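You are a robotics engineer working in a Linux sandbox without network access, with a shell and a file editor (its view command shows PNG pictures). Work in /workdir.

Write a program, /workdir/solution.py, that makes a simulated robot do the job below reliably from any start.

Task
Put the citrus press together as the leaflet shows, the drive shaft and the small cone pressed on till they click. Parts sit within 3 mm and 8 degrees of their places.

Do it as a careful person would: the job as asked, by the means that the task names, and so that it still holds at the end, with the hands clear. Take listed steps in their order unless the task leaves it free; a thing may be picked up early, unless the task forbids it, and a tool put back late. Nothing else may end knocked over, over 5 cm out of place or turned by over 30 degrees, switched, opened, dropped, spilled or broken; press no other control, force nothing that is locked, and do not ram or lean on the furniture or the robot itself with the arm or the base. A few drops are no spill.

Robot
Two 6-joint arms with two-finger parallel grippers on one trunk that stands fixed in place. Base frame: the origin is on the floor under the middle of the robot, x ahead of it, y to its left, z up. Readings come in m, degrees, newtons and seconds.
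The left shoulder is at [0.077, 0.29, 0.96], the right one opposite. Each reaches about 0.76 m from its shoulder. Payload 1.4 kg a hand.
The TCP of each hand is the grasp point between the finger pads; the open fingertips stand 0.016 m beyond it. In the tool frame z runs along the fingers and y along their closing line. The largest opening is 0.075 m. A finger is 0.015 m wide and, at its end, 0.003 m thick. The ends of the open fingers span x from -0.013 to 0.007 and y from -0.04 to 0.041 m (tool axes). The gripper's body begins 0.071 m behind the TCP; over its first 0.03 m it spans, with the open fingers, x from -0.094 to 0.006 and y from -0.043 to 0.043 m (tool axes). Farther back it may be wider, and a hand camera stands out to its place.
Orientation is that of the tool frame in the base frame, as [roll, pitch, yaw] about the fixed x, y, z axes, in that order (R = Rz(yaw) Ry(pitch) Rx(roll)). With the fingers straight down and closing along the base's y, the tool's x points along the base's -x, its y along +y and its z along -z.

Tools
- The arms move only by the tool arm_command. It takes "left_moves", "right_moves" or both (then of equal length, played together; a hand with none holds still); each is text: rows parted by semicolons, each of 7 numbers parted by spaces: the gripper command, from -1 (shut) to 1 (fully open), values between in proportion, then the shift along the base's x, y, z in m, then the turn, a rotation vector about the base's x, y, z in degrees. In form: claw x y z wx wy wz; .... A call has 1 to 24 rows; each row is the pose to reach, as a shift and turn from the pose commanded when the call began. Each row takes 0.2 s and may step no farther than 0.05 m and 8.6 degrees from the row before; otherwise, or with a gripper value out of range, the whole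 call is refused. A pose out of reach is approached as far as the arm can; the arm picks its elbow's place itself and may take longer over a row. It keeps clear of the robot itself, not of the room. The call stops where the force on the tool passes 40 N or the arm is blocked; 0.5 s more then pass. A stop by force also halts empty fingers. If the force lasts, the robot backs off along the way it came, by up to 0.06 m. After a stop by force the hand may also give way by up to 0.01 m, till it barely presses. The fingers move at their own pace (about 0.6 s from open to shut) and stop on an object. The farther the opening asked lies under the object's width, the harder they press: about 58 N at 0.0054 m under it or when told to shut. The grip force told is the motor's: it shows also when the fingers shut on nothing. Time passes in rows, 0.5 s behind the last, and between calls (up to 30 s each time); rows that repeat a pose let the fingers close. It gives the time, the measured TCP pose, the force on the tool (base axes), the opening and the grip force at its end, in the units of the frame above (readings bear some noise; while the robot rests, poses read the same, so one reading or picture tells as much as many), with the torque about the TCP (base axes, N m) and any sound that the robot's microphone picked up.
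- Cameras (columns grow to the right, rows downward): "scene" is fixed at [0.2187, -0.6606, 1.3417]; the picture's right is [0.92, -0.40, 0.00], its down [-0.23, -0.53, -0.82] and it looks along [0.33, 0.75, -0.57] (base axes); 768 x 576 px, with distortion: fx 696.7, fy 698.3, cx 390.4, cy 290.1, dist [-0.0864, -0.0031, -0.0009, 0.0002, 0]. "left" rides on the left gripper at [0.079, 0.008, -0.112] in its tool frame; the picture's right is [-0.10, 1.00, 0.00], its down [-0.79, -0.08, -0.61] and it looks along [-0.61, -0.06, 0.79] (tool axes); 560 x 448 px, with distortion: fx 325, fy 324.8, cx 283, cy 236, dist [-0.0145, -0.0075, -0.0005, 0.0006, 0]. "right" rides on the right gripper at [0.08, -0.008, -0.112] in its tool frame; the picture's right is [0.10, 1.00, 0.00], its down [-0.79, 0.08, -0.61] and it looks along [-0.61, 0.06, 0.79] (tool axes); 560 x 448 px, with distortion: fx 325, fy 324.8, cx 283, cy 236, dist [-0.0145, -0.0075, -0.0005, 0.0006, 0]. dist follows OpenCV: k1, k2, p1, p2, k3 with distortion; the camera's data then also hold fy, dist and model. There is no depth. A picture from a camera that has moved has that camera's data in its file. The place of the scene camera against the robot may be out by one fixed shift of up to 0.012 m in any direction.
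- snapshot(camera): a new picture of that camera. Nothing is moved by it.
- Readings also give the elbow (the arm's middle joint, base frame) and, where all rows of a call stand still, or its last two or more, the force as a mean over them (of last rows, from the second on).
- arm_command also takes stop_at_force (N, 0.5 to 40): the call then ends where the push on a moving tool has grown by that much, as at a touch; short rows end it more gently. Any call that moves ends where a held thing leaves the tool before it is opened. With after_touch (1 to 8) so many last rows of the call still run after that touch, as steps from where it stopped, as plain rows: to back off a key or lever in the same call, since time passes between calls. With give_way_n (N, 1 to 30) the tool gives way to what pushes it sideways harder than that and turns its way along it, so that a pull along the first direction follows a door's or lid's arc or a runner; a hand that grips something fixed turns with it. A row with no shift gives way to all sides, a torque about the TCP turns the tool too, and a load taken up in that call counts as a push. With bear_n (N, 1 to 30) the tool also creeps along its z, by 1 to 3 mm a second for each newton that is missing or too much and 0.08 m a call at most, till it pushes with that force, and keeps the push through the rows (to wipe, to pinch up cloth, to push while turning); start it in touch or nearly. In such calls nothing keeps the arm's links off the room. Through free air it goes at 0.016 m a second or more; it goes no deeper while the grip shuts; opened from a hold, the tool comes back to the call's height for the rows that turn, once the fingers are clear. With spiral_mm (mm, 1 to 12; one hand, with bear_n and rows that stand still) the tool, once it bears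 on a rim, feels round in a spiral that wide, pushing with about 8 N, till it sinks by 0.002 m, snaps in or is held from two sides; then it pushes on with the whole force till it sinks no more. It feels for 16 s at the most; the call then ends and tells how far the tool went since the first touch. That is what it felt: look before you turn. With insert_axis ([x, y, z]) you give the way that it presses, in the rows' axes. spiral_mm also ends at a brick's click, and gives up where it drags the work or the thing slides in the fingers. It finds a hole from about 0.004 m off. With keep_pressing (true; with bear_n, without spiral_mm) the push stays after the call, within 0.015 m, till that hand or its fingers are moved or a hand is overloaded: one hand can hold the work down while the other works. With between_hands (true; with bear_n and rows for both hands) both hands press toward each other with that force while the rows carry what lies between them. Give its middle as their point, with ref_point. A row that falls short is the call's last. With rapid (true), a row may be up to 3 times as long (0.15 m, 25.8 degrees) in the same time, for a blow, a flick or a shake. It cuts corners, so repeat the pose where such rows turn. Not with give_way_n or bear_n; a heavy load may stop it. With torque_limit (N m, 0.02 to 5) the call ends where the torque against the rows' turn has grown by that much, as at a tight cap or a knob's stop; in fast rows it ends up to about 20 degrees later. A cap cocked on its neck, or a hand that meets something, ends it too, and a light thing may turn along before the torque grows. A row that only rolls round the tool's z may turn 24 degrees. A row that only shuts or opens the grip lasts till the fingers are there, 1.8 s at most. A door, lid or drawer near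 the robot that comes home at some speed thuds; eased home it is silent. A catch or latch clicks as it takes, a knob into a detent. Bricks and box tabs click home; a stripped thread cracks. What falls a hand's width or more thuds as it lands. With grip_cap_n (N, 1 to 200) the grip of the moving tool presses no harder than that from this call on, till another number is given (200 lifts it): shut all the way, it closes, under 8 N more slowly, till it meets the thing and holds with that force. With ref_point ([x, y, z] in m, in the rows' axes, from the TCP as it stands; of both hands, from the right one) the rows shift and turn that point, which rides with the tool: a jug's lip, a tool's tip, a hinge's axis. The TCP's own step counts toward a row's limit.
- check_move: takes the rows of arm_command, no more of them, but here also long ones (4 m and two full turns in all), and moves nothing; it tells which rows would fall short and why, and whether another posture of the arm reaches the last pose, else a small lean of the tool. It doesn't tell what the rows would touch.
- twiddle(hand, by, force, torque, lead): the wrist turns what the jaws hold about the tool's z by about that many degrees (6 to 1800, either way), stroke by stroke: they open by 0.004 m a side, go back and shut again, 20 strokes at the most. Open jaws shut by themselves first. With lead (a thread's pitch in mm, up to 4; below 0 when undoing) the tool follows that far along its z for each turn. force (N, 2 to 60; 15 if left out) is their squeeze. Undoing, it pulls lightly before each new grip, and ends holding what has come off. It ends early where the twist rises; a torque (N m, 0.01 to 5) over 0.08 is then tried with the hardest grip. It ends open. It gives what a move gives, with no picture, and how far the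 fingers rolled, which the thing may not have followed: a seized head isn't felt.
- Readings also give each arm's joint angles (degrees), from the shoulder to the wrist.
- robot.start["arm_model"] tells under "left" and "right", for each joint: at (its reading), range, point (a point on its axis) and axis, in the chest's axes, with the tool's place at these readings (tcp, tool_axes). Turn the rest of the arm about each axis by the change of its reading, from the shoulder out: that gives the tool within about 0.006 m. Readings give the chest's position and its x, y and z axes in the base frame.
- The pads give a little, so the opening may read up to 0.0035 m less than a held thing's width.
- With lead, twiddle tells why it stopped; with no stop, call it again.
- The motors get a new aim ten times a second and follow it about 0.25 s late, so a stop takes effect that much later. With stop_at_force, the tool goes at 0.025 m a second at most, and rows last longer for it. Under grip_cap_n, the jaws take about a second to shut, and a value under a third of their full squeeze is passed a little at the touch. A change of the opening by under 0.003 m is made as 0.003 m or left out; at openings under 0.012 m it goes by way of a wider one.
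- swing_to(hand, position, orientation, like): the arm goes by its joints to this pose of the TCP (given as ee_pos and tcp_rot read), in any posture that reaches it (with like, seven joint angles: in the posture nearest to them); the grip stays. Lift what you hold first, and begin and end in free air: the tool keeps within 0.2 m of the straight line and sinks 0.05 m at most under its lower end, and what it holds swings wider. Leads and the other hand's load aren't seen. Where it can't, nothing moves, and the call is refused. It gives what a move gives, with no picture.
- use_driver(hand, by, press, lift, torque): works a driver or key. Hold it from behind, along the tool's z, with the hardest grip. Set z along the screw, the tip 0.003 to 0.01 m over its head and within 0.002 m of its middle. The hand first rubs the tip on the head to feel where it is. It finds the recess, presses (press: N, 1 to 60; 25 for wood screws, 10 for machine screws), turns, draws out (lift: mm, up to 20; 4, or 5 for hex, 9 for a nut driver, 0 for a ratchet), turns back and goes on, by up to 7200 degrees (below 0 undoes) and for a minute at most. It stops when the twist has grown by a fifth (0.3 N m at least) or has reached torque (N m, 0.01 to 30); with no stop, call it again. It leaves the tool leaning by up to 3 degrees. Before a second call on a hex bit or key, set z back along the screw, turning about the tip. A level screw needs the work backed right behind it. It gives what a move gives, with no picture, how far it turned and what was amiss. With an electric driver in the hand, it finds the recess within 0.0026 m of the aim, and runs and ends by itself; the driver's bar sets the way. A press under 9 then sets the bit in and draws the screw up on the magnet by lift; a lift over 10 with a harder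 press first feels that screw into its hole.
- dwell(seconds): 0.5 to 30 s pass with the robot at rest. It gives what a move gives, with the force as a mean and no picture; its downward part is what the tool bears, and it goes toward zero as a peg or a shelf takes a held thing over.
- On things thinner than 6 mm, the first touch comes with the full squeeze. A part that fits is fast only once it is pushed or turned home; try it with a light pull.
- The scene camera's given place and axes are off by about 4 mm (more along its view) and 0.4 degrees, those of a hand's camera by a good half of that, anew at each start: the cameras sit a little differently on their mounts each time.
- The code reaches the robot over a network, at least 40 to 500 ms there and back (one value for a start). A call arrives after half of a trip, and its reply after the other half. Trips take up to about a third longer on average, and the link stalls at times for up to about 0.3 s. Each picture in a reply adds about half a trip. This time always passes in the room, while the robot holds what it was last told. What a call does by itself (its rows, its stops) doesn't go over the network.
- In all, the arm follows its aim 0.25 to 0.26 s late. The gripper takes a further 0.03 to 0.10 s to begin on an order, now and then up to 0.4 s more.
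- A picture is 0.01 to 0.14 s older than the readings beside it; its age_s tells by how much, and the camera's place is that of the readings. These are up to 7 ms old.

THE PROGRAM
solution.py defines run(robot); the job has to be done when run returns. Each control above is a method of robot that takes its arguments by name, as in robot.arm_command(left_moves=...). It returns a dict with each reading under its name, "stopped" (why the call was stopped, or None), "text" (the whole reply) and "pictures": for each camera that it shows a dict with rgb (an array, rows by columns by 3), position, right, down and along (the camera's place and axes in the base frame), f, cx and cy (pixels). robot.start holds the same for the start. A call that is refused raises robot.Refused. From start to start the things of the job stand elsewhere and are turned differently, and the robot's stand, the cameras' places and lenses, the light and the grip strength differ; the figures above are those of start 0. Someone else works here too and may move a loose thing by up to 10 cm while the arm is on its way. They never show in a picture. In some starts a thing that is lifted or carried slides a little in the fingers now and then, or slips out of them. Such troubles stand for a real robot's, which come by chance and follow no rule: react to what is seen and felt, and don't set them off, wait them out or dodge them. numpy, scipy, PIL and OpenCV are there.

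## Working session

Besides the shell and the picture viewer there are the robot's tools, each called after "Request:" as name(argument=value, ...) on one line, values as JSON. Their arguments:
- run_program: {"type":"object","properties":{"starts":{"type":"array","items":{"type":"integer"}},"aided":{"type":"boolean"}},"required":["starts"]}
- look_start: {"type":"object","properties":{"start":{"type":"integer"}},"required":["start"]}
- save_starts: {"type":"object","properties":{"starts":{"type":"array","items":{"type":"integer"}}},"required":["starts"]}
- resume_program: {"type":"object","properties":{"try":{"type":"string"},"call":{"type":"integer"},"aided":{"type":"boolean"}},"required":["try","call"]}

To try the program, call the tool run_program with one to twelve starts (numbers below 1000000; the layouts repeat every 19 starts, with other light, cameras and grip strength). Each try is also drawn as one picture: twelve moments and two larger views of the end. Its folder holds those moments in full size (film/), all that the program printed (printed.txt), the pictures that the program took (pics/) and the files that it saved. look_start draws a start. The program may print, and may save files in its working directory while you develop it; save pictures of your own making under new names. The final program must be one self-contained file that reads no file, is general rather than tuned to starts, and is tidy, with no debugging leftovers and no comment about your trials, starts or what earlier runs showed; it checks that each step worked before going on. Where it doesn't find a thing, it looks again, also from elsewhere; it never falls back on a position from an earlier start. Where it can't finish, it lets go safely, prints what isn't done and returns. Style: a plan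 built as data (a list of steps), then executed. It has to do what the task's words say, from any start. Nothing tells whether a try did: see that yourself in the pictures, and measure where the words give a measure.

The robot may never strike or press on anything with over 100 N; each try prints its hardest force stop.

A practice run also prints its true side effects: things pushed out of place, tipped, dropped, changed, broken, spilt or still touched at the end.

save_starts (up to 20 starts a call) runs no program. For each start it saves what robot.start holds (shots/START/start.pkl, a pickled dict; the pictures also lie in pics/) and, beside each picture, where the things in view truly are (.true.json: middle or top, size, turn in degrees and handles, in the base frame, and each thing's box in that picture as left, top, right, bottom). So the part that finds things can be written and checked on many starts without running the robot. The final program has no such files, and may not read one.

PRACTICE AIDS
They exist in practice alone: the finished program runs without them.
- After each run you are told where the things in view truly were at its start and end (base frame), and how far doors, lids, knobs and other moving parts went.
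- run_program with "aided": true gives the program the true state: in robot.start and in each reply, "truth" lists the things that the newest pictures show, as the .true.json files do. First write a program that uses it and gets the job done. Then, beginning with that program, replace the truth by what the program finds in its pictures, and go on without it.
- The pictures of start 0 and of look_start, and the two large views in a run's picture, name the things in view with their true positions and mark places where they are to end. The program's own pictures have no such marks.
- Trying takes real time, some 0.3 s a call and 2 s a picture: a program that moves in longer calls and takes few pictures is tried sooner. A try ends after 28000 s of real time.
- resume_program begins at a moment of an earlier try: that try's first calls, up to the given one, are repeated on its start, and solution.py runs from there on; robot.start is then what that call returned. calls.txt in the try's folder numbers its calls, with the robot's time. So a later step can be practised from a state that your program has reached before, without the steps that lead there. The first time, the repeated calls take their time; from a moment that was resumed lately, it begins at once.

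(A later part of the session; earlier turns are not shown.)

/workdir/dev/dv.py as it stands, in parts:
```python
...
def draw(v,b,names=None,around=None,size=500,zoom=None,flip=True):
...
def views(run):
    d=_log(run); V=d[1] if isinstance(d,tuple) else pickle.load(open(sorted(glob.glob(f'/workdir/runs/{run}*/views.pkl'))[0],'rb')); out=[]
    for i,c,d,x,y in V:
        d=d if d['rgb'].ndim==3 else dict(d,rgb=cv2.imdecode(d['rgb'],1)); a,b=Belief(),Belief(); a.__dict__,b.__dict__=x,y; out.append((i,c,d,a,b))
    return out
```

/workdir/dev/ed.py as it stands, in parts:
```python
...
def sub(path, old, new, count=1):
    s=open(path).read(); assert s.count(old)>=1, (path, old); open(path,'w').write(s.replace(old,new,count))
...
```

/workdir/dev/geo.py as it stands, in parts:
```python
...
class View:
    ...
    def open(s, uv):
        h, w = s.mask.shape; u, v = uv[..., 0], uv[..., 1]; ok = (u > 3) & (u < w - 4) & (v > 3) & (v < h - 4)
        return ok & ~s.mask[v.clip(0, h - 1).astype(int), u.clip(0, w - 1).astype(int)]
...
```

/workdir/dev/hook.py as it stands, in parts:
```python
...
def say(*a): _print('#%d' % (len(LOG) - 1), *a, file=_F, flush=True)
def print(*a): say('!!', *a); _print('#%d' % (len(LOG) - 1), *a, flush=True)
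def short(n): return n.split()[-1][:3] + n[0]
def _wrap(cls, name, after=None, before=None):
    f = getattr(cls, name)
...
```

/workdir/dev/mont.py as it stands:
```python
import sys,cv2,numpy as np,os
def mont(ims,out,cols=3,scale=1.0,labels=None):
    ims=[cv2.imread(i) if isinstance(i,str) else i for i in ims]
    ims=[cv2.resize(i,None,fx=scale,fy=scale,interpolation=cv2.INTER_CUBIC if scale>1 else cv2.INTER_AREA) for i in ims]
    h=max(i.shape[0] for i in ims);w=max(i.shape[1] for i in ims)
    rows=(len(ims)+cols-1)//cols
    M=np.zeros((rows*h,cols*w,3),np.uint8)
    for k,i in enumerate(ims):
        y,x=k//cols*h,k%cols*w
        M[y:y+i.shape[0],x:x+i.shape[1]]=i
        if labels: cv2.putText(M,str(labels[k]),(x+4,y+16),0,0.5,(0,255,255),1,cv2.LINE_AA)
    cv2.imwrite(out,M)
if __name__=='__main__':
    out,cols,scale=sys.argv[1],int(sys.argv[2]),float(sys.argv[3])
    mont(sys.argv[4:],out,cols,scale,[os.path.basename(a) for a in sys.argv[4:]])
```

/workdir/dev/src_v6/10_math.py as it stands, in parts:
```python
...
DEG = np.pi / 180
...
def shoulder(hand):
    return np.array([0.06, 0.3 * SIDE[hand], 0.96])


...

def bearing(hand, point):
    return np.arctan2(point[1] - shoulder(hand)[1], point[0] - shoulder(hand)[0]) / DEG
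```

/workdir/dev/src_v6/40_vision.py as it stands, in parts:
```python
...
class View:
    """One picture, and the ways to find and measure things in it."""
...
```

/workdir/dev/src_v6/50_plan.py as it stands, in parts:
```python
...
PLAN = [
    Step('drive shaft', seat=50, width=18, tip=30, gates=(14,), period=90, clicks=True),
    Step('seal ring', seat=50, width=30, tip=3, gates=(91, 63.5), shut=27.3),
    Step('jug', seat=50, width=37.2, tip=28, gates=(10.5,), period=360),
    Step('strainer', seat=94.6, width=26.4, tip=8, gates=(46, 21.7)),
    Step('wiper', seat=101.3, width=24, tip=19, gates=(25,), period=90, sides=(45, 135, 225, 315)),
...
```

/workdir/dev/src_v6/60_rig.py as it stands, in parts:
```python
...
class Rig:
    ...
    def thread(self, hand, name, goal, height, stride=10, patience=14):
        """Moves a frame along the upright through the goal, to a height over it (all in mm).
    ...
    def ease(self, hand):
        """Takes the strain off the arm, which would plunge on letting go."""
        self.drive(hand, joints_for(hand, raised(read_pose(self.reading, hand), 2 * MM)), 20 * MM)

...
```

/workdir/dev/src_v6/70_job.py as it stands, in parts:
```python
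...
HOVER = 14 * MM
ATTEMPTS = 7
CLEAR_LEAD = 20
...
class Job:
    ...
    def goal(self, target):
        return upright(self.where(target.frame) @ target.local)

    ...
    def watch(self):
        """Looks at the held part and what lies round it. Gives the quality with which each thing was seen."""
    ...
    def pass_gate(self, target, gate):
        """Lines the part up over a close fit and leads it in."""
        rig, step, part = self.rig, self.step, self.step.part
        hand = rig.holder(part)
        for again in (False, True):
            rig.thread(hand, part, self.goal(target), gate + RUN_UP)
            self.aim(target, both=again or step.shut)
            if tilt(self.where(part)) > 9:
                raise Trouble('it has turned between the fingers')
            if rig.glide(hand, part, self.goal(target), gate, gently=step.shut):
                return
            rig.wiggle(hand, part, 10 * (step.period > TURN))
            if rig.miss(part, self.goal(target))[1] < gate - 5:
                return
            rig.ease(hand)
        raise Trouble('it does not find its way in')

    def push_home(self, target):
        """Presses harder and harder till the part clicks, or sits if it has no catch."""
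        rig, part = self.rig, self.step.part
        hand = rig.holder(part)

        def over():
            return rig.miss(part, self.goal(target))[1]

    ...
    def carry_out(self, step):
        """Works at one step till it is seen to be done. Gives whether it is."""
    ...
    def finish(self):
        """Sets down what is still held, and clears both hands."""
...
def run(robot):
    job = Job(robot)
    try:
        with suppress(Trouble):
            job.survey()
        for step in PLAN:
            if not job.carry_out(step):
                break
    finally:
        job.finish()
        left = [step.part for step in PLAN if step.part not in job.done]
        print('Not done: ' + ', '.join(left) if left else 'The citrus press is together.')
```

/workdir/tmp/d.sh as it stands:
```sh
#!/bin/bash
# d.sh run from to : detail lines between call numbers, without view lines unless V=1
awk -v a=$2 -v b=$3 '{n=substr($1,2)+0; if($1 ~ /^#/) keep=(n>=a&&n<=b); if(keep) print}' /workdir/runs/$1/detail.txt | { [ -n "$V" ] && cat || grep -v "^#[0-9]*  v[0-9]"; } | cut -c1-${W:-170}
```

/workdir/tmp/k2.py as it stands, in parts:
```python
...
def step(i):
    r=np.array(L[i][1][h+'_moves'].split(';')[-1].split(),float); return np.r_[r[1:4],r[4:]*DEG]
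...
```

View /workdir/tmp/a.png

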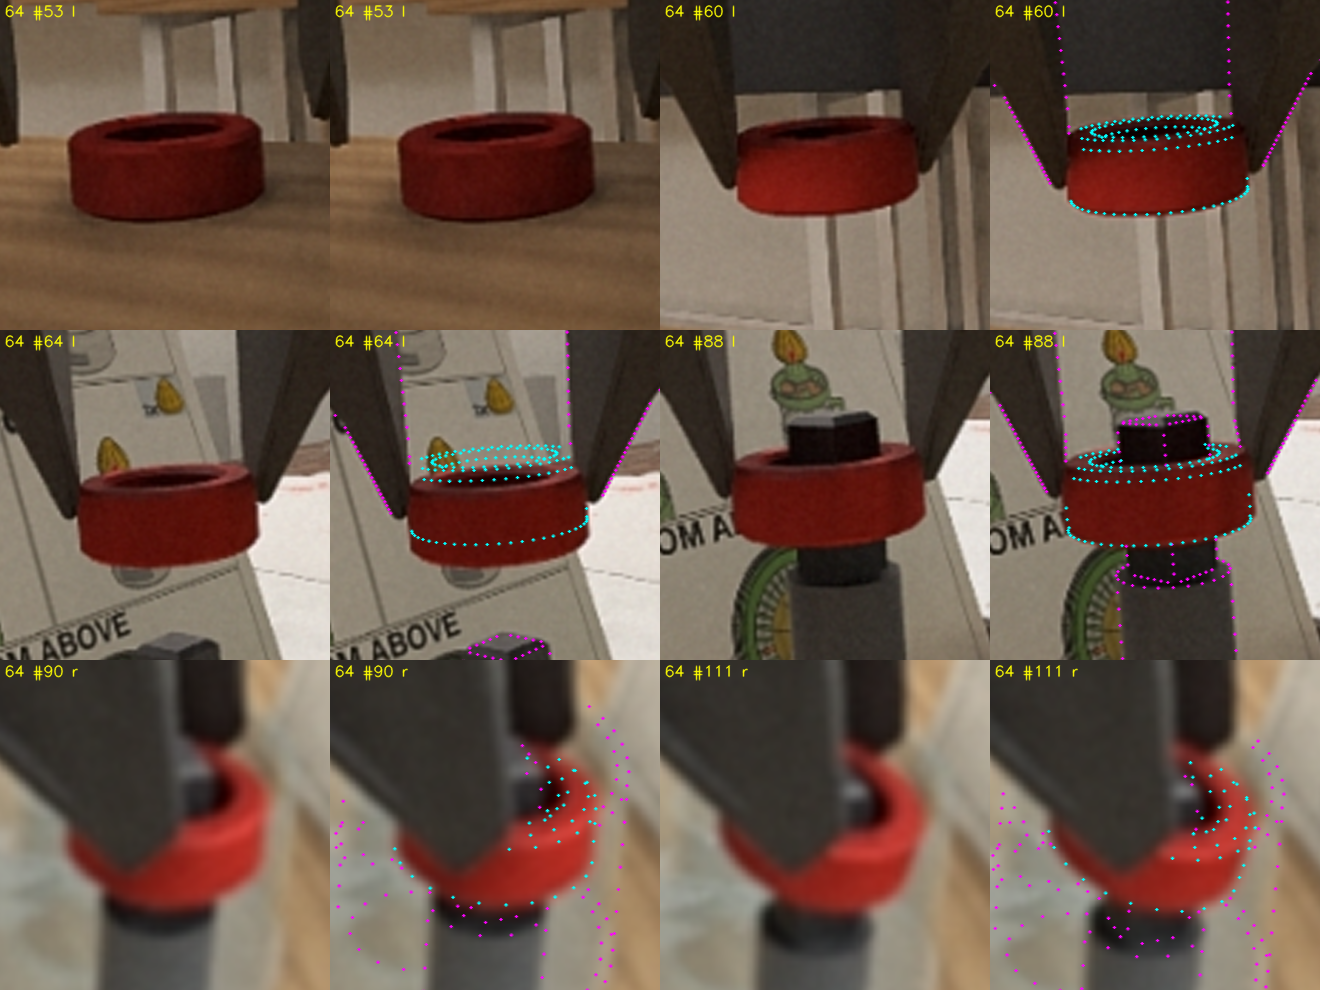

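```bash
cd /workdir/dev; cat ed.py; python - <<'E'
from ed import *
sub(M,'''

def bearing(hand, point):
    return np.arctan2(point[1] - shoulder(hand)[1], point[0] - shoulder(hand)[0]) / DEG
''','')
sub(J,'''            rig.ease(hand)
            self.pass_gate(target, over())
            rig.thread(hand, part, self.goal(target), 3)
''','''            rig.ease(hand)
            self.watch()
            if self.step.shut and over() < target.gates[-1] - 10:
                return      # a ring that binds on the shaft slides down it once it is let go
            self.pass_gate(target, target.gates[-1] if self.step.shut else over())
            rig.thread(hand, part, self.goal(target), 3)
''')
sub(J,'ATTEMPTS = 7','ATTEMPTS = 9')
sub(J,'''            if not job.carry_out(step):
                break
    finally:
        job.finish()
        left = [step.part for step in PLAN if step.part not in job.done]
        print('Not done: ' + ', '.join(left) if left else 'The citrus press is together.')
''','''            if not job.carry_out(step):
                break
    except Exception as error:      # whatever went wrong, the hands still have to let go
        print(f'Stopped by {error!r}')
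    job.finish()
    left = [step.part for step in PLAN if step.part not in job.done]
    print('Not done: ' + ', '.join(left) if left else 'The citrus press is together.')
''')
E
tail -5 src/10_math.py; tail -22 src/70_job.py
```

```text
M='dev/src/10_math.py'; S='dev/src/20_shapes.py'; B='dev/src/30_belief.py'; V='dev/src/40_vision.py'; P='dev/src/50_plan.py'; R='dev/src/60_rig.py'; J='dev/src/70_job.py'; H='dev/hook.py'
def sub(path, old, new, count=1):
    s=open(path).read(); assert s.count(old)>=1, (path, old); open(path,'w').write(s.replace(old,new,count))
def cut(path, a, b, new):
    s=open(path).read(); i=s.index(a); j=s.index(b,i+1); open(path,'w').write(s[:i]+new+s[j:])

def bearing(hand, point):
    return np.arctan2(point[1] - shoulder(hand)[1], point[0] - shoulder(hand)[0]) / DEG


                self.recover()
            for let_go in (self.set_aside, self.lay_down):
                with suppress(Trouble):
                    if self.rig.holder(self.step.part):
                        let_go()
        for hand in SIDE:
            with suppress(Trouble):
                self.park(hand)


def run(robot):
    job = Job(robot)
    try:
        with suppress(Trouble):
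            job.survey()
        for step in PLAN:
            if not job.carry_out(step):
                break
    finally:
        job.finish()
        left = [step.part for step in PLAN if step.part not in job.done]
        print('Not done: ' + ', '.join(left) if left else 'The citrus press is together.')Traceback (most recent call last):
  File "<stdin>", line 2, in <module>
  File "/workdir/dev/ed.py", line 3, in sub
    s=open(path).read(); assert s.count(old)>=1, (path, old); open(path,'w').write(s.replace(old,new,count))
      ~~~~^^^^^^
FileNotFoundError: [Errno 2] No such file or directory: 'dev/src/10_math.py'
```

```bash
cd /workdir; PYTHONPATH=dev python - <<'E'
from ed import *
sub(M,'''

def bearing(hand, point):
    return np.arctan2(point[1] - shoulder(hand)[1], point[0] - shoulder(hand)[0]) / DEG
''','')
sub(J,'''            rig.ease(hand)
            self.pass_gate(target, over())
            rig.thread(hand, part, self.goal(target), 3)
''','''            rig.ease(hand)
            gate = over()
            if self.step.shut:      # a ring that binds on the shaft slides down it once it is let go
                self.watch()
                gate = target.gates[-1]
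                if over() < gate - 10:
                    return
            self.pass_gate(target, gate)
            rig.thread(hand, part, self.goal(target), 3)
''')
sub(J,'ATTEMPTS = 7','ATTEMPTS = 9')
sub(J,'''            if not job.carry_out(step):
                break
    finally:
        job.finish()
        left = [step.part for step in PLAN if step.part not in job.done]
        print('Not done: ' + ', '.join(left) if left else 'The citrus press is together.')
''','''            if not job.carry_out(step):
                break
    except Exception as error:      # whatever went wrong, the hands still have to let go
        print(f'Stopped by {error!r}')
    job.finish()
    left = [step.part for step in PLAN if step.part not in job.done]
    print('Not done: ' + ', '.join(left) if left else 'The citrus press is together.')
''')
sub(H,"def print(*a): say('!!', *a);","def print(*a):\n    if str(a[0]).startswith('Stopped by'): _tb.print_exc(file=__import__('sys').stdout)\n    say('!!', *a);")
E
tail -8 dev/src/10_math.py | cat -A | tail -5; dev/build.sh dev/hook.py; python -c "import ast;ast.parse(open('solution.py').read())"; grep -n "def print" -A3 dev/hook.py
```

```text
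def hand_pose(position, yaw, lean):$
    """Fingers down, closing across the direction yaw and leaning forward along it."""$
    return pose(position, Z * yaw * DEG) @ turn(Y, 180 - lean)$
$
$
22:def print(*a):
23-    if str(a[0]).startswith('Stopped by'): _tb.print_exc(file=__import__('sys').stdout)
24-    say('!!', *a); _print('#%d' % (len(LOG) - 1), *a, flush=True)
25-def short(n): return n.split()[-1][:3] + n[0]
```

Request:
run_program(starts=[76,77,78,79,80,81,82,83,84,85,86,87])

```text
start 76: the program ran to its end; ended at 77 s after 25 calls; force stops 0; side effects: none; picture: runs/019_start76/film.png
truly, at the start (base frame, m): citrus press base middle [0.596, -0.067, 0.772], turned -90.0 degrees; seal ring middle [0.397, -0.221, 0.745], turned -131.0 degrees; juice jug middle [0.629, 0.08, 0.766], turned 50.0 degrees; pulp strainer middle [0.629, -0.205, 0.752], turned -91.0 degrees; pulp wiper middle [0.478, 0.041, 0.753], turned -98.0 degrees; large cone middle [0.352, -0.139, 0.765], turned 25.0 degrees; dust cover middle [0.5, -0.202, 0.787], turned -90.0 degrees; drive shaft middle [0.402, 0.128, 0.79], turned -88.0 degrees; small cone middle [0.486, -0.058, 0.759], turned 45.0 degrees; shaft holder middle [0.402, 0.128, 0.751], turned -88.0 degrees; green jar lid middle [0.415, 0.33, 0.746], turned -90.0 degrees; clear dome middle [0.585, 0.255, 0.782], turned -90.0 degrees; red jar lid middle [0.415, 0.42, 0.746], turned -90.0 degrees
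truly, at the end (base frame, m): citrus press base middle [0.596, -0.067, 0.772], turned -90.0 degrees; seal ring middle [0.397, -0.221, 0.745], turned -131.0 degrees; juice jug middle [0.629, 0.08, 0.766], turned 50.0 degrees; pulp strainer middle [0.629, -0.205, 0.752], turned -91.0 degrees; pulp wiper middle [0.478, 0.041, 0.753], turned -98.0 degrees; large cone middle [0.352, -0.139, 0.765], turned 25.0 degrees; dust cover middle [0.5, -0.202, 0.787], turned -90.0 degrees; drive shaft middle [0.402, 0.128, 0.79], turned -88.0 degrees; small cone middle [0.486, -0.058, 0.759], turned 45.0 degrees; red jar lid middle [0.415, 0.42, 0.746], turned -90.0 degrees; orange jar lid middle [0.415, 0.51, 0.746], turned -90.0 degrees; green jar lid middle [0.415, 0.33, 0.746], turned -90.0 degrees; yoghurt maker middle [0.58, 0.475, 0.766], turned -90.0 degrees; shaft holder middle [0.402, 0.128, 0.751], turned -88.0 degrees; clear dome middle [0.585, 0.255, 0.782], turned -90.0 degrees
#6 drive shaft: no grip takes it to its seat
#8 drive shaft: no grip takes it to its seat
#10 drive shaft: no grip takes it to its seat
#12 drive shaft: no grip takes it to its seat
#14 drive shaft: no grip takes it to its seat
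#16 drive shaft: no grip takes it to its seat
#18 drive shaft: no grip takes it to its seat
#20 drive shaft: no grip takes it to its seat
#22 drive shaft: no grip takes it to its seat
#25 Not done: drive shaft, seal ring, jug, strainer, wiper, small cone, large cone, dust cover

start 77: the program ran to its end; ended at 586 s after 386 calls; force stops 0; side effects: none; picture: runs/019_start77/film.png
truly, at the start (base frame, m): citrus press base middle [0.49, 0.028, 0.772], turned -96.0 degrees; seal ring middle [0.273, 0.258, 0.745], turned 71.0 degrees; juice jug middle [0.529, 0.18, 0.766], turned 50.0 degrees; pulp strainer middle [0.53, -0.117, 0.752], turned -94.0 degrees; pulp wiper middle [0.391, 0.195, 0.753], turned 95.0 degrees; large cone middle [0.296, -0.066, 0.765], turned -112.0 degrees; dust cover middle [0.407, -0.114, 0.787], turned -92.0 degrees; drive shaft middle [0.306, 0.172, 0.79], turned -93.0 degrees; small cone middle [0.368, 0.061, 0.759], turned -53.0 degrees; shaft holder middle [0.306, 0.172, 0.751], turned -93.0 degrees; clear dome middle [0.485, 0.355, 0.782], turned -90.0 degrees; green jar lid middle [0.315, 0.43, 0.746], turned -90.0 degrees; leaflet middle [0.669, 0.035, 0.885], turned -90.0 degrees; red jar lid middle [0.315, 0.52, 0.746], turned -90.0 degrees; yoghurt maker middle [0.48, 0.575, 0.766], turned -90.0 degrees
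truly, at the end (base frame, m): citrus press base middle [0.49, 0.028, 0.772], turned -96.0 degrees; seal ring middle [0.49, 0.028, 0.795], turned 47.0 degrees; juice jug middle [0.489, 0.022, 0.816], turned -96.0 degrees; pulp strainer middle [0.489, 0.028, 0.847], turned -83.0 degrees; pulp wiper middle [0.49, 0.028, 0.855], turned 84.0 degrees; large cone middle [0.49, 0.028, 0.896], turned -86.0 degrees; dust cover middle [0.488, 0.029, 0.899], turned -82.0 degrees; drive shaft middle [0.49, 0.028, 0.836], turned -96.0 degrees; green jar lid middle [0.315, 0.43, 0.746], turned -90.0 degrees; red jar lid middle [0.315, 0.52, 0.746], turned -90.0 degrees; orange jar lid middle [0.315, 0.61, 0.746], turned -90.0 degrees; shaft holder middle [0.305, 0.171, 0.751], turned -93.0 degrees; orange yoghurt jar middle [0.378, 0.78, 0.773], turned -90.0 degrees
#386 The citrus press is together.

start 78: the program ran to its end; ended at 578 s after 389 calls; force stops 0; side effects: none; picture: runs/019_start78/film.png
truly, at the start (base frame, m): citrus press base middle [0.462, -0.083, 0.772], turned -88.0 degrees; seal ring middle [0.35, -0.049, 0.745], turned 114.0 degrees; juice jug middle [0.529, 0.08, 0.766], turned 50.0 degrees; pulp strainer middle [0.527, -0.222, 0.752], turned -91.0 degrees; pulp wiper middle [0.378, 0.079, 0.753], turned -105.0 degrees; large cone middle [0.283, -0.127, 0.765], turned 172.0 degrees; dust cover middle [0.391, -0.218, 0.787], turned -83.0 degrees; drive shaft middle [0.272, 0.107, 0.79], turned -114.0 degrees; small cone middle [0.259, -0.007, 0.759], turned 131.0 degrees; shaft holder middle [0.272, 0.107, 0.751], turned -114.0 degrees; clear dome middle [0.485, 0.255, 0.782], turned -90.0 degrees; green jar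 lid middle [0.315, 0.33, 0.746], turned -90.0 degrees; red jar lid middle [0.315, 0.42, 0.746], turned -90.0 degrees; leaflet middle [0.669, -0.065, 0.885], turned -90.0 degrees
truly, at the end (base frame, m): citrus press base middle [0.462, -0.083, 0.772], turned -88.0 degrees; juice jug middle [0.462, -0.089, 0.816], turned -88.0 degrees; pulp strainer middle [0.461, -0.083, 0.847], turned -74.0 degrees; pulp wiper middle [0.462, -0.083, 0.855], turned -88.0 degrees; large cone middle [0.461, -0.083, 0.896], turned 143.0 degrees; dust cover middle [0.46, -0.083, 0.899], turned -67.0 degrees; drive shaft middle [0.462, -0.083, 0.836], turned -178.0 degrees; small cone middle [0.462, -0.083, 0.887], turned 94.0 degrees; red jar lid middle [0.315, 0.42, 0.746], turned -90.0 degrees; orange jar lid middle [0.315, 0.51, 0.746], turned -90.0 degrees; green jar lid middle [0.315, 0.33, 0.746], turned -90.0 degrees; yoghurt maker middle [0.48, 0.475, 0.766], turned -90.0 degrees; blue yoghurt jar middle [0.46, 0.635, 0.773], turned -90.0 degrees; clear dome middle [0.485, 0.255, 0.782], turned -90.0 degrees; shaft holder middle [0.272, 0.106, 0.751], turned -114.0 degrees; leaflet middle [0.669, 0.475, 0.885], turned -90.0 degrees
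#389 The citrus press is together.

start 79: the program ran to its end; ended at 659 s after 402 calls; force stops 0; side effects: none; picture: runs/019_start79/film.png
truly, at the start (base frame, m): citrus press base middle [0.496, -0.029, 0.772], turned -80.0 degrees; seal ring middle [0.442, 0.177, 0.745], turned -169.0 degrees; juice jug middle [0.579, 0.13, 0.766], turned 50.0 degrees; pulp strainer middle [0.58, -0.16, 0.752], turned -90.0 degrees; pulp wiper middle [0.439, 0.101, 0.753], turned -81.0 degrees; large cone middle [0.335, -0.156, 0.765], turned 173.0 degrees; dust cover middle [0.447, -0.16, 0.787], turned -90.0 degrees; drive shaft middle [0.339, 0.166, 0.79], turned -81.0 degrees; small cone middle [0.333, -0.057, 0.759], turned -35.0 degrees; shaft holder middle [0.339, 0.166, 0.751], turned -81.0 degrees; clear dome middle [0.535, 0.305, 0.782], turned -90.0 degrees; green jar lid middle [0.365, 0.38, 0.746], turned -90.0 degrees; leaflet middle [0.719, -0.015, 0.885], turned -90.0 degrees
truly, at the end (base frame, m): citrus press base middle [0.496, -0.028, 0.772], turned -80.0 degrees; juice jug middle [0.497, -0.035, 0.816], turned -80.0 degrees; pulp strainer middle [0.496, -0.029, 0.847], turned -96.0 degrees; pulp wiper middle [0.496, -0.028, 0.855], turned -80.0 degrees; large cone middle [0.496, -0.029, 0.896], turned 168.0 degrees; dust cover middle [0.495, -0.029, 0.899], turned -80.0 degrees; drive shaft middle [0.496, -0.028, 0.836], turned -81.0 degrees; small cone middle [0.496, -0.028, 0.887], turned 9.0 degrees; clear dome middle [0.535, 0.305, 0.782], turned -90.0 degrees; shaft holder middle [0.337, 0.167, 0.751], turned -81.0 degrees
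#402 The citrus press is together.

start 80: the program ran to its end; ended at 703 s after 421 calls; force stops 0; side effects: none; picture: runs/019_start80/film.png
truly, at the start (base frame, m): citrus press base middle [0.515, 0.027, 0.772], turned -88.0 degrees; seal ring middle [0.313, 0.173, 0.745], turned 157.0 degrees; juice jug middle [0.579, 0.18, 0.766], turned 50.0 degrees; pulp strainer middle [0.557, -0.11, 0.752], turned -91.0 degrees; pulp wiper middle [0.426, 0.158, 0.753], turned -65.0 degrees; large cone middle [0.395, 0.016, 0.765], turned -22.0 degrees; dust cover middle [0.437, -0.115, 0.787], turned -90.0 degrees; drive shaft middle [0.319, 0.099, 0.79], turned -100.0 degrees; small cone middle [0.324, -0.098, 0.759], turned -170.0 degrees; shaft holder middle [0.319, 0.099, 0.751], turned -100.0 degrees; clear dome middle [0.535, 0.355, 0.782], turned -90.0 degrees; green jar lid middle [0.365, 0.43, 0.746], turned -90.0 degrees; leaflet middle [0.719, 0.035, 0.885], turned -90.0 degrees; red jar lid middle [0.365, 0.52, 0.746], turned -90.0 degrees
truly, at the end (base frame, m): juice jug middle [0.515, 0.021, 0.816], turned -88.0 degrees; pulp strainer middle [0.514, 0.027, 0.847], turned -104.0 degrees; pulp wiper middle [0.516, 0.027, 0.855], turned -87.0 degrees; large cone middle [0.515, 0.027, 0.896], turned -33.0 degrees; dust cover middle [0.514, 0.026, 0.899], turned -72.0 degrees; green jar lid middle [0.365, 0.43, 0.746], turned -90.0 degrees; red jar lid middle [0.365, 0.52, 0.746], turned -90.0 degrees; orange jar lid middle [0.365, 0.61, 0.746], turned -90.0 degrees; clear dome middle [0.535, 0.355, 0.782], turned -90.0 degrees; yoghurt maker middle [0.53, 0.575, 0.766], turned -90.0 degrees; orange yoghurt jar middle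 [0.428, 0.78, 0.773], turned -90.0 degrees; blue yoghurt jar middle [0.51, 0.735, 0.773], turned -90.0 degrees
#421 The citrus press is together.

start 81: the program ran to its end; ended at 684 s after 431 calls; force stops 0; side effects: none; picture: runs/019_start81/film.png
truly, at the start (base frame, m): citrus press base middle [0.488, -0.124, 0.772], turned -91.0 degrees; seal ring middle [0.279, -0.154, 0.745], turned 49.0 degrees; juice jug middle [0.529, 0.03, 0.766], turned 50.0 degrees; pulp strainer middle [0.533, -0.259, 0.752], turned -90.0 degrees; pulp wiper middle [0.38, 0.031, 0.753], turned -73.0 degrees; large cone middle [0.36, -0.092, 0.765], turned 114.0 degrees; dust cover middle [0.377, -0.249, 0.787], turned -90.0 degrees; drive shaft middle [0.264, -0.061, 0.79], turned -95.0 degrees; small cone middle [0.31, 0.138, 0.759], turned 164.0 degrees; shaft holder middle [0.264, -0.061, 0.751], turned -95.0 degrees; green jar lid middle [0.315, 0.28, 0.746], turned -90.0 degrees; clear dome middle [0.485, 0.205, 0.782], turned -90.0 degrees; red jar lid middle [0.315, 0.37, 0.746], turned -90.0 degrees; leaflet middle [0.669, -0.115, 0.885], turned -90.0 degrees
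truly, at the end (base frame, m): citrus press base middle [0.488, -0.124, 0.772], turned -91.0 degrees; juice jug middle [0.487, -0.13, 0.816], turned -93.0 degrees; pulp strainer middle [0.488, -0.124, 0.847], turned -91.0 degrees; pulp wiper middle [0.489, -0.124, 0.855], turned -91.0 degrees; large cone middle [0.488, -0.124, 0.896], turned 114.0 degrees; dust cover middle [0.487, -0.124, 0.899], turned -136.0 degrees; drive shaft middle [0.488, -0.124, 0.836], turned 177.0 degrees; small cone middle [0.488, -0.124, 0.887], turned 89.0 degrees; red jar lid middle [0.315, 0.37, 0.746], turned -90.0 degrees; green jar lid middle [0.315, 0.28, 0.746], turned -90.0 degrees; yoghurt maker middle [0.48, 0.425, 0.766], turned -90.0 degrees; clear dome middle [0.485, 0.205, 0.782], turned -90.0 degrees; leaflet middle [0.669, 0.425, 0.885], turned -90.0 degrees
#431 The citrus press is together.

start 82: the program ran to its end; ended at 725 s after 452 calls; force stops 0; side effects: none; picture: runs/019_start82/film.png
truly, at the start (base frame, m): citrus press base middle [0.497, -0.081, 0.772], turned -97.0 degrees; seal ring middle [0.36, -0.092, 0.745], turned 125.0 degrees; juice jug middle [0.529, 0.08, 0.766], turned 50.0 degrees; pulp strainer middle [0.523, -0.215, 0.752], turned -87.0 degrees; pulp wiper middle [0.384, 0.057, 0.753], turned -83.0 degrees; large cone middle [0.281, -0.183, 0.765], turned -105.0 degrees; dust cover middle [0.397, -0.21, 0.787], turned -90.0 degrees; drive shaft middle [0.277, 0.047, 0.79], turned -65.0 degrees; small cone middle [0.258, -0.052, 0.759], turned 173.0 degrees; shaft holder middle [0.277, 0.047, 0.751], turned -65.0 degrees; clear dome middle [0.485, 0.255, 0.782], turned -90.0 degrees; green jar lid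 middle [0.315, 0.33, 0.746], turned -90.0 degrees; leaflet middle [0.669, -0.065, 0.885], turned -90.0 degrees; red jar lid middle [0.315, 0.42, 0.746], turned -90.0 degrees
truly, at the end (base frame, m): pulp strainer middle [0.496, -0.082, 0.847], turned -79.0 degrees; pulp wiper middle [0.497, -0.081, 0.855], turned -97.0 degrees; large cone middle [0.496, -0.081, 0.896], turned -127.0 degrees; dust cover middle [0.495, -0.082, 0.899], turned -83.0 degrees; drive shaft middle [0.496, -0.081, 0.836], turned -99.0 degrees; small cone middle [0.496, -0.081, 0.887], turned 84.0 degrees; yoghurt maker middle [0.48, 0.475, 0.766], turned -90.0 degrees; orange yoghurt jar middle [0.378, 0.68, 0.773], turned -90.0 degrees; blue yoghurt jar middle [0.46, 0.635, 0.773], turned -90.0 degrees; clear dome middle [0.485, 0.255, 0.782], turned -90.0 degrees; green yoghurt jar middle [0.545, 0.635, 0.773], turned -90.0 degrees; leaflet middle [0.669, 0.475, 0.885], turned -90.0 degrees
#109 jug: it is not where it was
#452 The citrus press is together.

start 83: the program ran to its end; ended at 777 s after 394 calls; force stops 0; side effects: none; picture: runs/019_start83/film.png
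truly, at the start (base frame, m): citrus press base middle [0.431, -0.024, 0.772], turned -89.0 degrees; seal ring middle [0.207, -0.105, 0.745], turned 31.0 degrees; juice jug middle [0.479, 0.13, 0.766], turned 50.0 degrees; pulp strainer middle [0.468, -0.174, 0.752], turned -87.0 degrees; pulp wiper middle [0.335, 0.104, 0.753], turned -81.0 degrees; large cone middle [0.219, -0.185, 0.765], turned 6.0 degrees; dust cover middle [0.339, -0.158, 0.787], turned -85.0 degrees; drive shaft middle [0.235, 0.07, 0.79], turned -113.0 degrees; small cone middle [0.247, -0.028, 0.759], turned -5.0 degrees; shaft holder middle [0.235, 0.07, 0.751], turned -113.0 degrees; clear dome middle [0.435, 0.305, 0.782], turned -90.0 degrees; green jar lid middle [0.265, 0.38, 0.746], turned -90.0 degrees; leaflet middle [0.619, -0.015, 0.885], turned -90.0 degrees
truly, at the end (base frame, m): citrus press base middle [0.431, -0.023, 0.772], turned -89.0 degrees; seal ring middle [0.431, -0.023, 0.795], turned 143.0 degrees; juice jug middle [0.43, -0.03, 0.816], turned -96.0 degrees; pulp strainer middle [0.43, -0.024, 0.847], turned -73.0 degrees; pulp wiper middle [0.431, -0.023, 0.855], turned -89.0 degrees; large cone middle [0.43, -0.024, 0.896], turned 110.0 degrees; dust cover middle [0.43, -0.025, 0.899], turned -85.0 degrees; drive shaft middle [0.431, -0.023, 0.836], turned -90.0 degrees; small cone middle [0.431, -0.023, 0.887], turned 2.0 degrees; red jar lid middle [0.265, 0.47, 0.746], turned -90.0 degrees; green jar lid middle [0.265, 0.38, 0.746], turned -90.0 degrees; orange jar lid middle [0.265, 0.56, 0.746], turned -90.0 degrees; yoghurt maker middle [0.43, 0.525, 0.766], turned -90.0 degrees; clear dome middle [0.435, 0.305, 0.782], turned -90.0 degrees; leaflet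 middle [0.619, 0.525, 0.885], turned -90.0 degrees
#394 The citrus press is together.

start 84: the program ran to its end; ended at 789 s after 485 calls; force stops 0; side effects: none; picture: runs/019_start84/film.png
truly, at the start (base frame, m): citrus press base middle [0.371, -0.076, 0.772], turned 92.0 degrees; seal ring middle [0.179, 0.053, 0.745], turned -178.0 degrees; juice jug middle [0.479, 0.08, 0.766], turned 50.0 degrees; pulp strainer middle [0.474, -0.223, 0.752], turned -86.0 degrees; pulp wiper middle [0.311, 0.076, 0.753], turned 68.0 degrees; large cone middle [0.223, -0.098, 0.765], turned 163.0 degrees; dust cover middle [0.33, -0.212, 0.787], turned -83.0 degrees; drive shaft middle [0.217, 0.122, 0.79], turned -84.0 degrees; small cone middle [0.224, -0.219, 0.759], turned 88.0 degrees; shaft holder middle [0.217, 0.122, 0.751], turned -84.0 degrees; clear dome middle [0.435, 0.255, 0.782], turned -90.0 degrees; green jar lid middle [0.265, 0.33, 0.746], turned -90.0 degrees; leaflet middle [0.619, -0.065, 0.885], turned -90.0 degrees; red jar lid middle [0.265, 0.42, 0.746], turned -90.0 degrees
truly, at the end (base frame, m): citrus press base middle [0.372, -0.078, 0.772], turned 89.0 degrees; seal ring middle [0.372, -0.078, 0.795], turned -43.0 degrees; juice jug middle [0.371, -0.072, 0.816], turned 89.0 degrees; pulp strainer middle [0.372, -0.078, 0.847], turned -107.0 degrees; pulp wiper middle [0.372, -0.078, 0.855], turned 94.0 degrees; large cone middle [0.373, -0.078, 0.896], turned 30.0 degrees; dust cover middle [0.371, -0.079, 0.899], turned -39.0 degrees; drive shaft middle [0.372, -0.078, 0.836], turned 3.0 degrees; red jar lid middle [0.265, 0.42, 0.746], turned -90.0 degrees; orange jar lid middle [0.265, 0.51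, 0.746], turned -90.0 degrees; green jar lid middle [0.265, 0.33, 0.746], turned -90.0 degrees; yoghurt maker middle [0.43, 0.475, 0.766], turned -90.0 degrees; clear dome middle [0.435, 0.255, 0.782], turned -90.0 degrees; leaflet middle [0.619, 0.475, 0.885], turned -90.0 degrees; shaft holder middle [0.216, 0.122, 0.751], turned -84.0 degrees
#202 strainer: stopped in row 6 (right hand): the held thing left the tool; the commanded pose is now the measured one
#205 strainer: it slipped out of the fingers
#339 small cone: it needs another grip
#436 dust cover: stopped in row 4 (right hand): the held thing left the tool; the commanded pose is now the measured one
#438 dust cover: it slipped out of the fingers
#485 The citrus press is together.

start 85: the program ran to its end; ended at 710 s after 424 calls; force stops 0; side effects: none; picture: runs/019_start85/film.png
truly, at the start (base frame, m): citrus press base middle [0.534, 0.026, 0.772], turned -89.0 degrees; seal ring middle [0.309, 0.046, 0.745], turned 35.0 degrees; juice jug middle [0.578, 0.177, 0.766], turned 46.0 degrees; pulp strainer middle [0.571, -0.104, 0.752], turned -91.0 degrees; pulp wiper middle [0.44, 0.187, 0.753], turned -91.0 degrees; large cone middle [0.326, -0.107, 0.765], turned 28.0 degrees; dust cover middle [0.446, -0.102, 0.787], turned -87.0 degrees; drive shaft middle [0.335, 0.205, 0.79], turned -109.0 degrees; small cone middle [0.379, 0.09, 0.759], turned -21.0 degrees; shaft holder middle [0.335, 0.205, 0.751], turned -109.0 degrees; green jar lid middle [0.365, 0.43, 0.746], turned -90.0 degrees; clear dome middle [0.535, 0.355, 0.782], turned -90.0 degrees; red jar lid middle [0.365, 0.52, 0.746], turned -90.0 degrees; leaflet middle [0.719, 0.035, 0.885],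 turned -90.0 degrees
truly, at the end (base frame, m): citrus press base middle [0.534, 0.026, 0.772], turned -89.0 degrees; seal ring middle [0.533, 0.026, 0.795], turned -11.0 degrees; juice jug middle [0.533, 0.02, 0.816], turned -89.0 degrees; pulp strainer middle [0.533, 0.026, 0.847], turned -90.0 degrees; pulp wiper middle [0.534, 0.026, 0.855], turned -89.0 degrees; large cone middle [0.533, 0.026, 0.896], turned 58.0 degrees; dust cover middle [0.532, 0.027, 0.899], turned -73.0 degrees; clear dome middle [0.535, 0.355, 0.782], turned -90.0 degrees
#424 The citrus press is together.

start 86: the program ran to its end; ended at 826 s after 554 calls; force stops 0; side effects: none; picture: runs/019_start86/film.png
truly, at the start (base frame, m): citrus press base middle [0.514, -0.085, 0.772], turned -86.0 degrees; seal ring middle [0.346, 0.164, 0.745], turned 118.0 degrees; juice jug middle [0.579, 0.08, 0.766], turned 50.0 degrees; pulp strainer middle [0.58, -0.21, 0.752], turned -90.0 degrees; pulp wiper middle [0.445, 0.08, 0.753], turned -90.0 degrees; large cone middle [0.332, -0.164, 0.765], turned -63.0 degrees; dust cover middle [0.438, -0.223, 0.787], turned -88.0 degrees; drive shaft middle [0.362, 0.07, 0.79], turned -84.0 degrees; small cone middle [0.363, -0.037, 0.759], turned -102.0 degrees; shaft holder middle [0.362, 0.07, 0.751], turned -84.0 degrees; green jar lid middle [0.365, 0.33, 0.746], turned -90.0 degrees; clear dome middle [0.535, 0.255, 0.782], turned -90.0 degrees; red jar lid middle [0.365, 0.42, 0.746], turned -90.0 degrees
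truly, at the end (base frame, m): citrus press base middle [0.514, -0.085, 0.772], turned -86.0 degrees; juice jug middle [0.516, -0.091, 0.816], turned -70.0 degrees; pulp strainer middle [0.513, -0.085, 0.847], turned -87.0 degrees; pulp wiper middle [0.514, -0.085, 0.855], turned -85.0 degrees; large cone middle [0.513, -0.085, 0.896], turned -60.0 degrees; dust cover middle [0.513, -0.086, 0.899], turned -69.0 degrees; drive shaft middle [0.514, -0.085, 0.836], turned -86.0 degrees; small cone middle [0.514, -0.085, 0.887], turned -88.0 degrees; red jar lid middle [0.365, 0.42, 0.746], turned -90.0 degrees; orange jar lid middle [0.365, 0.51, 0.746], turned -90.0 degrees; green jar lid middle [0.365, 0.33, 0.746], turned -90.0 degrees; orange yoghurt jar middle [0.428, 0.68, 0.773], turned -90.0 degrees; yoghurt maker middle [0.53, 0.475, 0.766], turned -90.0 degrees; blue yoghurt jar middle [0.51, 0.635, 0.773], turned -90.0 degrees; clear dome middle [0.535, 0.255, 0.782], turned -90.0 degrees; green yoghurt jar middle [0.595, 0.635, 0.773], turned -90.0 degrees
#132 seal ring: it has turned between the fingers
#143 seal ring: the base is not where it was
#149 seal ring: the base is not where it was
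#222 jug: it needs another grip
#252 jug: the base is not where it was
#267 jug: it needs another grip
#298 jug: the base is not where it was
#554 The citrus press is together.

start 87: the program ran to its end; ended at 655 s after 458 calls; force stops 0; side effects: none; picture: runs/019_start87/film.png
truly, at the start (base frame, m): citrus press base middle [0.603, -0.026, 0.772], turned -96.0 degrees; seal ring middle [0.333, 0.182, 0.745], turned -53.0 degrees; juice jug middle [0.629, 0.13, 0.766], turned 50.0 degrees; pulp strainer middle [0.612, -0.17, 0.752], turned -89.0 degrees; pulp wiper middle [0.414, 0.239, 0.753], turned -92.0 degrees; large cone middle [0.369, -0.066, 0.765], turned -81.0 degrees; dust cover middle [0.472, -0.052, 0.787], turned -90.0 degrees; drive shaft middle [0.409, 0.11, 0.79], turned -103.0 degrees; small cone middle [0.484, -0.17, 0.759], turned -114.0 degrees; shaft holder middle [0.409, 0.11, 0.751], turned -103.0 degrees; green jar lid middle [0.415, 0.38, 0.746], turned -90.0 degrees; clear dome middle [0.585, 0.305, 0.782], turned -90.0 degrees; red jar lid middle [0.415, 0.47, 0.746], turned -90.0 degrees
truly, at the end (base frame, m): citrus press base middle [0.604, -0.026, 0.772], turned -95.0 degrees; seal ring middle [0.604, -0.027, 0.795], turned -92.0 degrees; juice jug middle [0.603, -0.034, 0.816], turned -96.0 degrees; pulp strainer middle [0.603, -0.027, 0.847], turned -80.0 degrees; pulp wiper middle [0.604, -0.026, 0.855], turned -95.0 degrees; large cone middle [0.603, -0.027, 0.896], turned -104.0 degrees; dust cover middle [0.603, -0.027, 0.899], turned -95.0 degrees; drive shaft middle [0.604, -0.026, 0.836], turned -95.0 degrees; small cone middle [0.604, -0.026, 0.887], turned -98.0 degrees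; green jar lid middle [0.415, 0.38, 0.746], turned -90.0 degrees; yoghurt maker middle [0.58, 0.525, 0.766], turned -90.0 degrees; clear dome middle [0.585, 0.305, 0.782], turned -90.0 degrees
#458 The citrus press is together.
```

```bash
cd /workdir; V=1 W=260 tmp/d.sh 019_start76 0 12; cat dev/dv.py
```

```text
#0  v0 s 
#0   search s base (None, array([617.3, -55.1, 740. ]))
#0   search s strainer (None, array([ 650.8, -193.1,  740. ]))
#0   search s large cone (None, array([ 371.8, -125.1,  740. ]))
#0   search s small cone (None, array([507. , -45.4, 740. ]))
#0   search s drive shaft (None, array([ 187.8, -368.8,  740. ]))
#0   search s dust cover (None, array([ 521. , -188.5,  740. ]))
#0  v1 l conl 0.98(24.1) basb 0.67(22.4) cons 0.79(22.2) covd 0.59(24.5)
#0   search l shaft holder (None, array([418.1, 141.7, 740. ]))
#0   search l jug (None, array([641.1,  88. , 740. ]))
#0  v2 r strs 0.92(57.0) basb 1.04(56.0) covd 1.27(50.9) hols 0.91(49.4) conl 0.83(43.5) cons 0.97(50.0)
#0   search r seal ring (None, array([ 413.9, -211.1,  740. ]))
#0   search r yoghurt dome (None, array([599.1, 267.9, 740. ]))
#3  v3 l basb 0.98(4.7) strs 0.61(4.5) covd 0.62(4.4) cons 1.00(4.2) jugj 0.98(6.7) rins 0.69(4.7) conl 0.90(4.4)
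#3   search l wiper False
#6  v4 r basb 1.08(10.4) strs 1.11(10.1) cons 1.08(10.1) hols 0.93(10.9) jugj 0.76(11.4) covd 1.24(9.3) domy 0.77(12.3)
#6   search r wiper (None, array([492.9,  52.2, 739.9]))
#6   refit jug 0.94
#6 SURVEY [ 177.3  697.  -385.   165. ] basb in None: [611.4 -55.3 740.1] tilt 0.1 head -90.6 [] lead 85.75911 dome True
#6 !! drive shaft: no grip takes it to its seat
#8 !! drive shaft: no grip takes it to its seat
#10 !! drive shaft: no grip takes it to its seat
#12 !! drive shaft: no grip takes it to its seat
import sys,time,pickle,glob,json; sys.path.insert(0,'/workdir/dev')
from sol import *
from mont import mont
np.set_printoptions(precision=4, suppress=True, linewidth=200)
TN={'citrus press base':'base','juice jug':'jug','pulp strainer':'strainer','pulp wiper':'wiper','clear dome':'yoghurt dome'}
import functools
@functools.lru_cache(2)
def _log(run): return pickle.load(open(sorted(glob.glob(f'/workdir/runs/{run}*/log.pkl'))[0],'rb'))
def load(run): d=_log(run); return d[0] if isinstance(d,tuple) else d
def truth_of(lst): return {TN.get(t['name'],t['name']):t for t in lst}
def shot(s):
    st=pickle.load(open(f'/workdir/shots/{s}/start.pkl','rb')); T={}
    for f in glob.glob(f'/workdir/shots/{s}/pics/*.true.json'):
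        d=json.load(open(f)); T.update(truth_of(d if isinstance(d,list) else d.get('things',d.get('truth',[]))))
    return st,T
def draw(v,b,names=None,around=None,size=500,zoom=None,flip=True):
    names=names or b.things()+([v.camera] if v.camera in SIDE else [])
    f=-1 if v.camera in SIDE and flip else 1; h,w=v.image.shape[:2]
    if around is None: k=(zoom or 1); dim=(int(w*k),int(h*k)); c=np.array([w-1,h-1])/2
    else:
        P=v.pixel(carry(b.where(around,v.lens),SHAPES[around].skin(0.005))); lo,hi=P.min(0),P.max(0); c=(lo+hi)/2; k=zoom or size/((hi-lo).max()*1.15+14); dim=(size,size)
    k*=f; M=np.array([[k,0,dim[0]/2-k*c[0]],[0,k,dim[1]/2-k*c[1]]])
    im=cv2.warpAffine(np.ascontiguousarray(v.data['rgb'][:,:,::-1]),M,dim,flags=cv2.INTER_CUBIC)
    for n in names:
        if n=='-': continue
        o=v.outline(b,n)
        if o is None: continue
        for p in o.pixels@M[:,:2].T+M[:,2]: cv2.circle(im,tuple(np.int32(p*16)),16 if abs(k)>1.6 else 8,(255,0,255) if n not in('seal ring','wiper') else (255,255,0),-1,cv2.LINE_AA,4)
    return im
ORDER=['base','strainer','large cone','wiper','seal ring','small cone','shaft holder','drive shaft','jug','dust cover','yoghurt dome']
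def frames(L,b):
    """yields views in order, following the readings in belief holder b[0]"""
    for i,(n,kw,o) in enumerate(L):
        if 'left_ee_pos' in o:
            for h in SIDE: b[0].follow(h,read_pose(o,h),o[h+'_grip_width'])
        for c,p in o.get('pictures',{}).items(): yield i,View(c,p),truth_of(o.get('truth',[]))
def short(n): return n.split()[-1][:3]+n[0]
def true_belief(s):
    st,T=shot(s); b=first_belief(st)
    for n,t in T.items():
        if n in SHAPES:
            P=pose([*t['centre'][:2],TABLE+(0.005 if n=='drive shaft' else 0)],Z*t['yaw']*DEG)
            b.put(n,None,P@pose(-0.005*X) if n=='jug' else P,LYING_LOOSE)
    c=[(b.where(n)[:2,3],SHAPES[n].radius) for n in b.things() if n!='yoghurt dome']
    return b,(min(p[0]-r for p,r in c),max(p[0]+r for p,r in c),min(p[1]-r for p,r in c),max(p[1]+r for p,r in c))
def views(run):
    d=_log(run); V=d[1] if isinstance(d,tuple) else pickle.load(open(sorted(glob.glob(f'/workdir/runs/{run}*/views.pkl'))[0],'rb')); out=[]
    for i,c,d,x,y in V:
        d=d if d['rgb'].ndim==3 else dict(d,rgb=cv2.imdecode(d['rgb'],1)); a,b=Belief(),Belief(); a.__dict__,b.__dict__=x,y; out.append((i,c,d,a,b))
    return out
```

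```bash
cd /workdir; V=1 W=200 tmp/d.sh 019_start86 0 8; W=200 tmp/d.sh 019_start86 128 345 | grep -vE "thread|press|in hand"
```

```text
#0  v0 s 
#0   search s small cone (None, array([367.6, -42.6, 740. ]))
#0   search s wiper (None, array([450. ,  74.2, 740. ]))
#0   search s shaft holder (None, array([366.5,  64.2, 740. ]))
#0   search s drive shaft ('shaft holder', array([366.3,  64. , 745. ]))
#0   search s jug (None, array([578.6,  67.9, 740. ]))
#0  v1 l wipw 0.93(18.2) hols 1.05(16.0) jugj 0.94(22.7) cons 0.95(13.0) shad 0.91(16.0)
#0   search l strainer (None, array([ 585.3, -217.5,  740. ]))
#0   search l seal ring (None, array([350.6, 160.5, 740. ]))
#0  v2 r strs 0.86(34.5) wipw 0.77(30.8) hols 0.88(24.7) cons 0.90(21.6) shad 1.01(24.6) rins 0.75(28.4)
#0   search r base (None, array([519.5, -89.3, 740.1]))
#0   search r large cone (None, array([ 336.2, -167.7,  740. ]))
#0   search r yoghurt dome (None, array([541.5, 251.3, 739.9]))
#3  v3 l basb 1.06(3.7) strs 0.97(5.2) conl 1.02(4.1) cons 0.95(2.8) jugj 1.00(2.3)
#3   search l dust cover False
#6  v4 r basb 1.04(4.0) strs 1.07(4.3) jugj 0.73(2.9) cons 0.91(5.4) hols 0.98(4.9) wipw 0.77(4.0) shad 1.01(4.9) domy 0.68(3.4) rins 0.61(4.7)
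#6   search r dust cover False
#6 SURVEY [ 308.7  637.2 -263.8  177.4] basb in None: [520.7 -87.8 740.2] tilt 0.0 head -86.2 ['dust cover'] lead 44.157173 dome True
#131   refit seal ring 0.60
#132 !! seal ring: it has turned between the fingers
#135   refit seal ring 0.62
#138   refit seal ring 0.68
#141   refit base 1.19
#143   refit base 1.02
#143 !! seal ring: the base is not where it was
#146   refit base 1.21
#149   refit base 1.21
#149 !! seal ring: the base is not where it was
#152   refit base 1.22
#154   refit base 1.15
#155   refit base 1.18
#178   refit base 1.13
#186   WIGGLE [-1.3 -0.2  2.1  0.1 -0.2  0.1]
#195   home [0.6 2.2 0.3]
#201 DONE rins in base: [ 0.3 -0.5 50.8] tilt 0.4 head 45.2 t 340 real 613
#201 PICK jug left cost 6.1 yaw 35 lean 43 stop None
#220   home [2.3 1.4 0.8]
#222 !! jug: it needs another grip
#225 PICK jug left cost 5.7 yaw 35 lean 43 stop None
#252   refit base 0.95
#252 !! jug: the base is not where it was
#265   home [1.7 0.9 0.2]
#267 !! jug: it needs another grip
#270 PICK jug left cost 3.6 yaw 5 lean 43 stop None
#285   STRAIN [ 2.7 -3.1 13.9 -1.2 -1.7 -0.4]
#298   refit base 0.96
#298 !! jug: the base is not where it was
```

```bash
cd /workdir/dev; python - <<'E'
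from dv import *
V=views('019_start76')
ims=[draw(View(c,d),y,zoom=0.85 if c=='scene' else 1.15) for i,c,d,x,y in (V[0],V[2],V[3],V[4])]
ims=[cv2.resize(im,(650,500)) for im in ims]
mont(ims,'/workdir/tmp/a.png',2,1,['s','r','l','r'])
E
cd ..;  V=1 W=220 tmp/d.sh 019_start86 116 156 | grep -vE "thread|press|in hand"
```

```text
#122   WIGGLE [-2.5 -1.3 -1.3 -0.2  0.5  0.2]
#126  v23 r strs 0.99(0.5) basb 1.09(0.4) jugj 0.85(0.3) rins 0.49(0.0) shad 0.89(0.4) domy 0.70(0.6)
#126   refit seal ring 0.55
#131  v24 r strs 1.00(0.5) basb 1.15(0.4) jugj 0.94(0.5) rins 0.45(0.0) shad 0.84(0.4) domy 0.70(0.6)
#131   refit seal ring 0.60
#132  v25 l basb 1.04(0.8) strs 0.87(1.1) covd 0.79(0.9) conl 0.96(0.7) shad 0.42(0.8) rins 0.00(0.7)
#132 !! seal ring: it has turned between the fingers
#135  v26 r strs 0.98(0.4) basb 1.22(0.5) jugj 0.98(0.6) rins 0.59(0.0) shad 0.96(0.4) domy 0.74(0.7)
#135   refit seal ring 0.62
#138  v27 r jugj 0.93(2.2) shad 0.95(1.9) rins 0.44(0.0) basb 1.00(1.9) domy 0.68(3.1)
#138   refit seal ring 0.68
#141  v28 r jugj 0.91(0.4) rins 0.69(0.5) basb 1.19(0.7) shad 0.97(0.6) domy 0.64(0.3)
#141   refit base 1.19
#143  v29 l strs 0.87(0.9) basb 1.02(0.9) covd 0.80(1.0) shad 0.44(1.0) conl 0.94(0.9) rins 0.85(0.8)
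#143   refit base 1.02
#143 !! seal ring: the base is not where it was
#146  v30 r jugj 0.89(0.6) rins 0.74(0.3) shad 1.00(0.4) basb 1.17(0.4) domy 0.68(0.7) wipw 0.00(0.6)
#146   refit base 1.21
#149  v31 r jugj 0.99(0.8) rins 0.73(0.1) shad 0.92(0.5) basb 1.18(0.4) domy 0.75(1.2)
#149   refit base 1.21
#149 !! seal ring: the base is not where it was
#152  v32 r jugj 0.87(0.9) rins 0.73(0.0) shad 0.85(0.1) basb 1.19(0.6) domy 0.67(1.2)
#152   refit base 1.22
#154  v33 r jugj 0.88(1.4) rins 0.70(0.1) basb 1.19(1.2) shad 0.82(1.7) domy 0.68(1.6) wipw 0.91(1.1)
#154   refit base 1.15
#155  v34 r jugj 0.93(0.1) rins 0.73(0.1) basb 1.19(0.2) shad 0.92(0.6) domy 0.68(0.1) wipw 1.00(0.1)
#155   refit base 1.18
```

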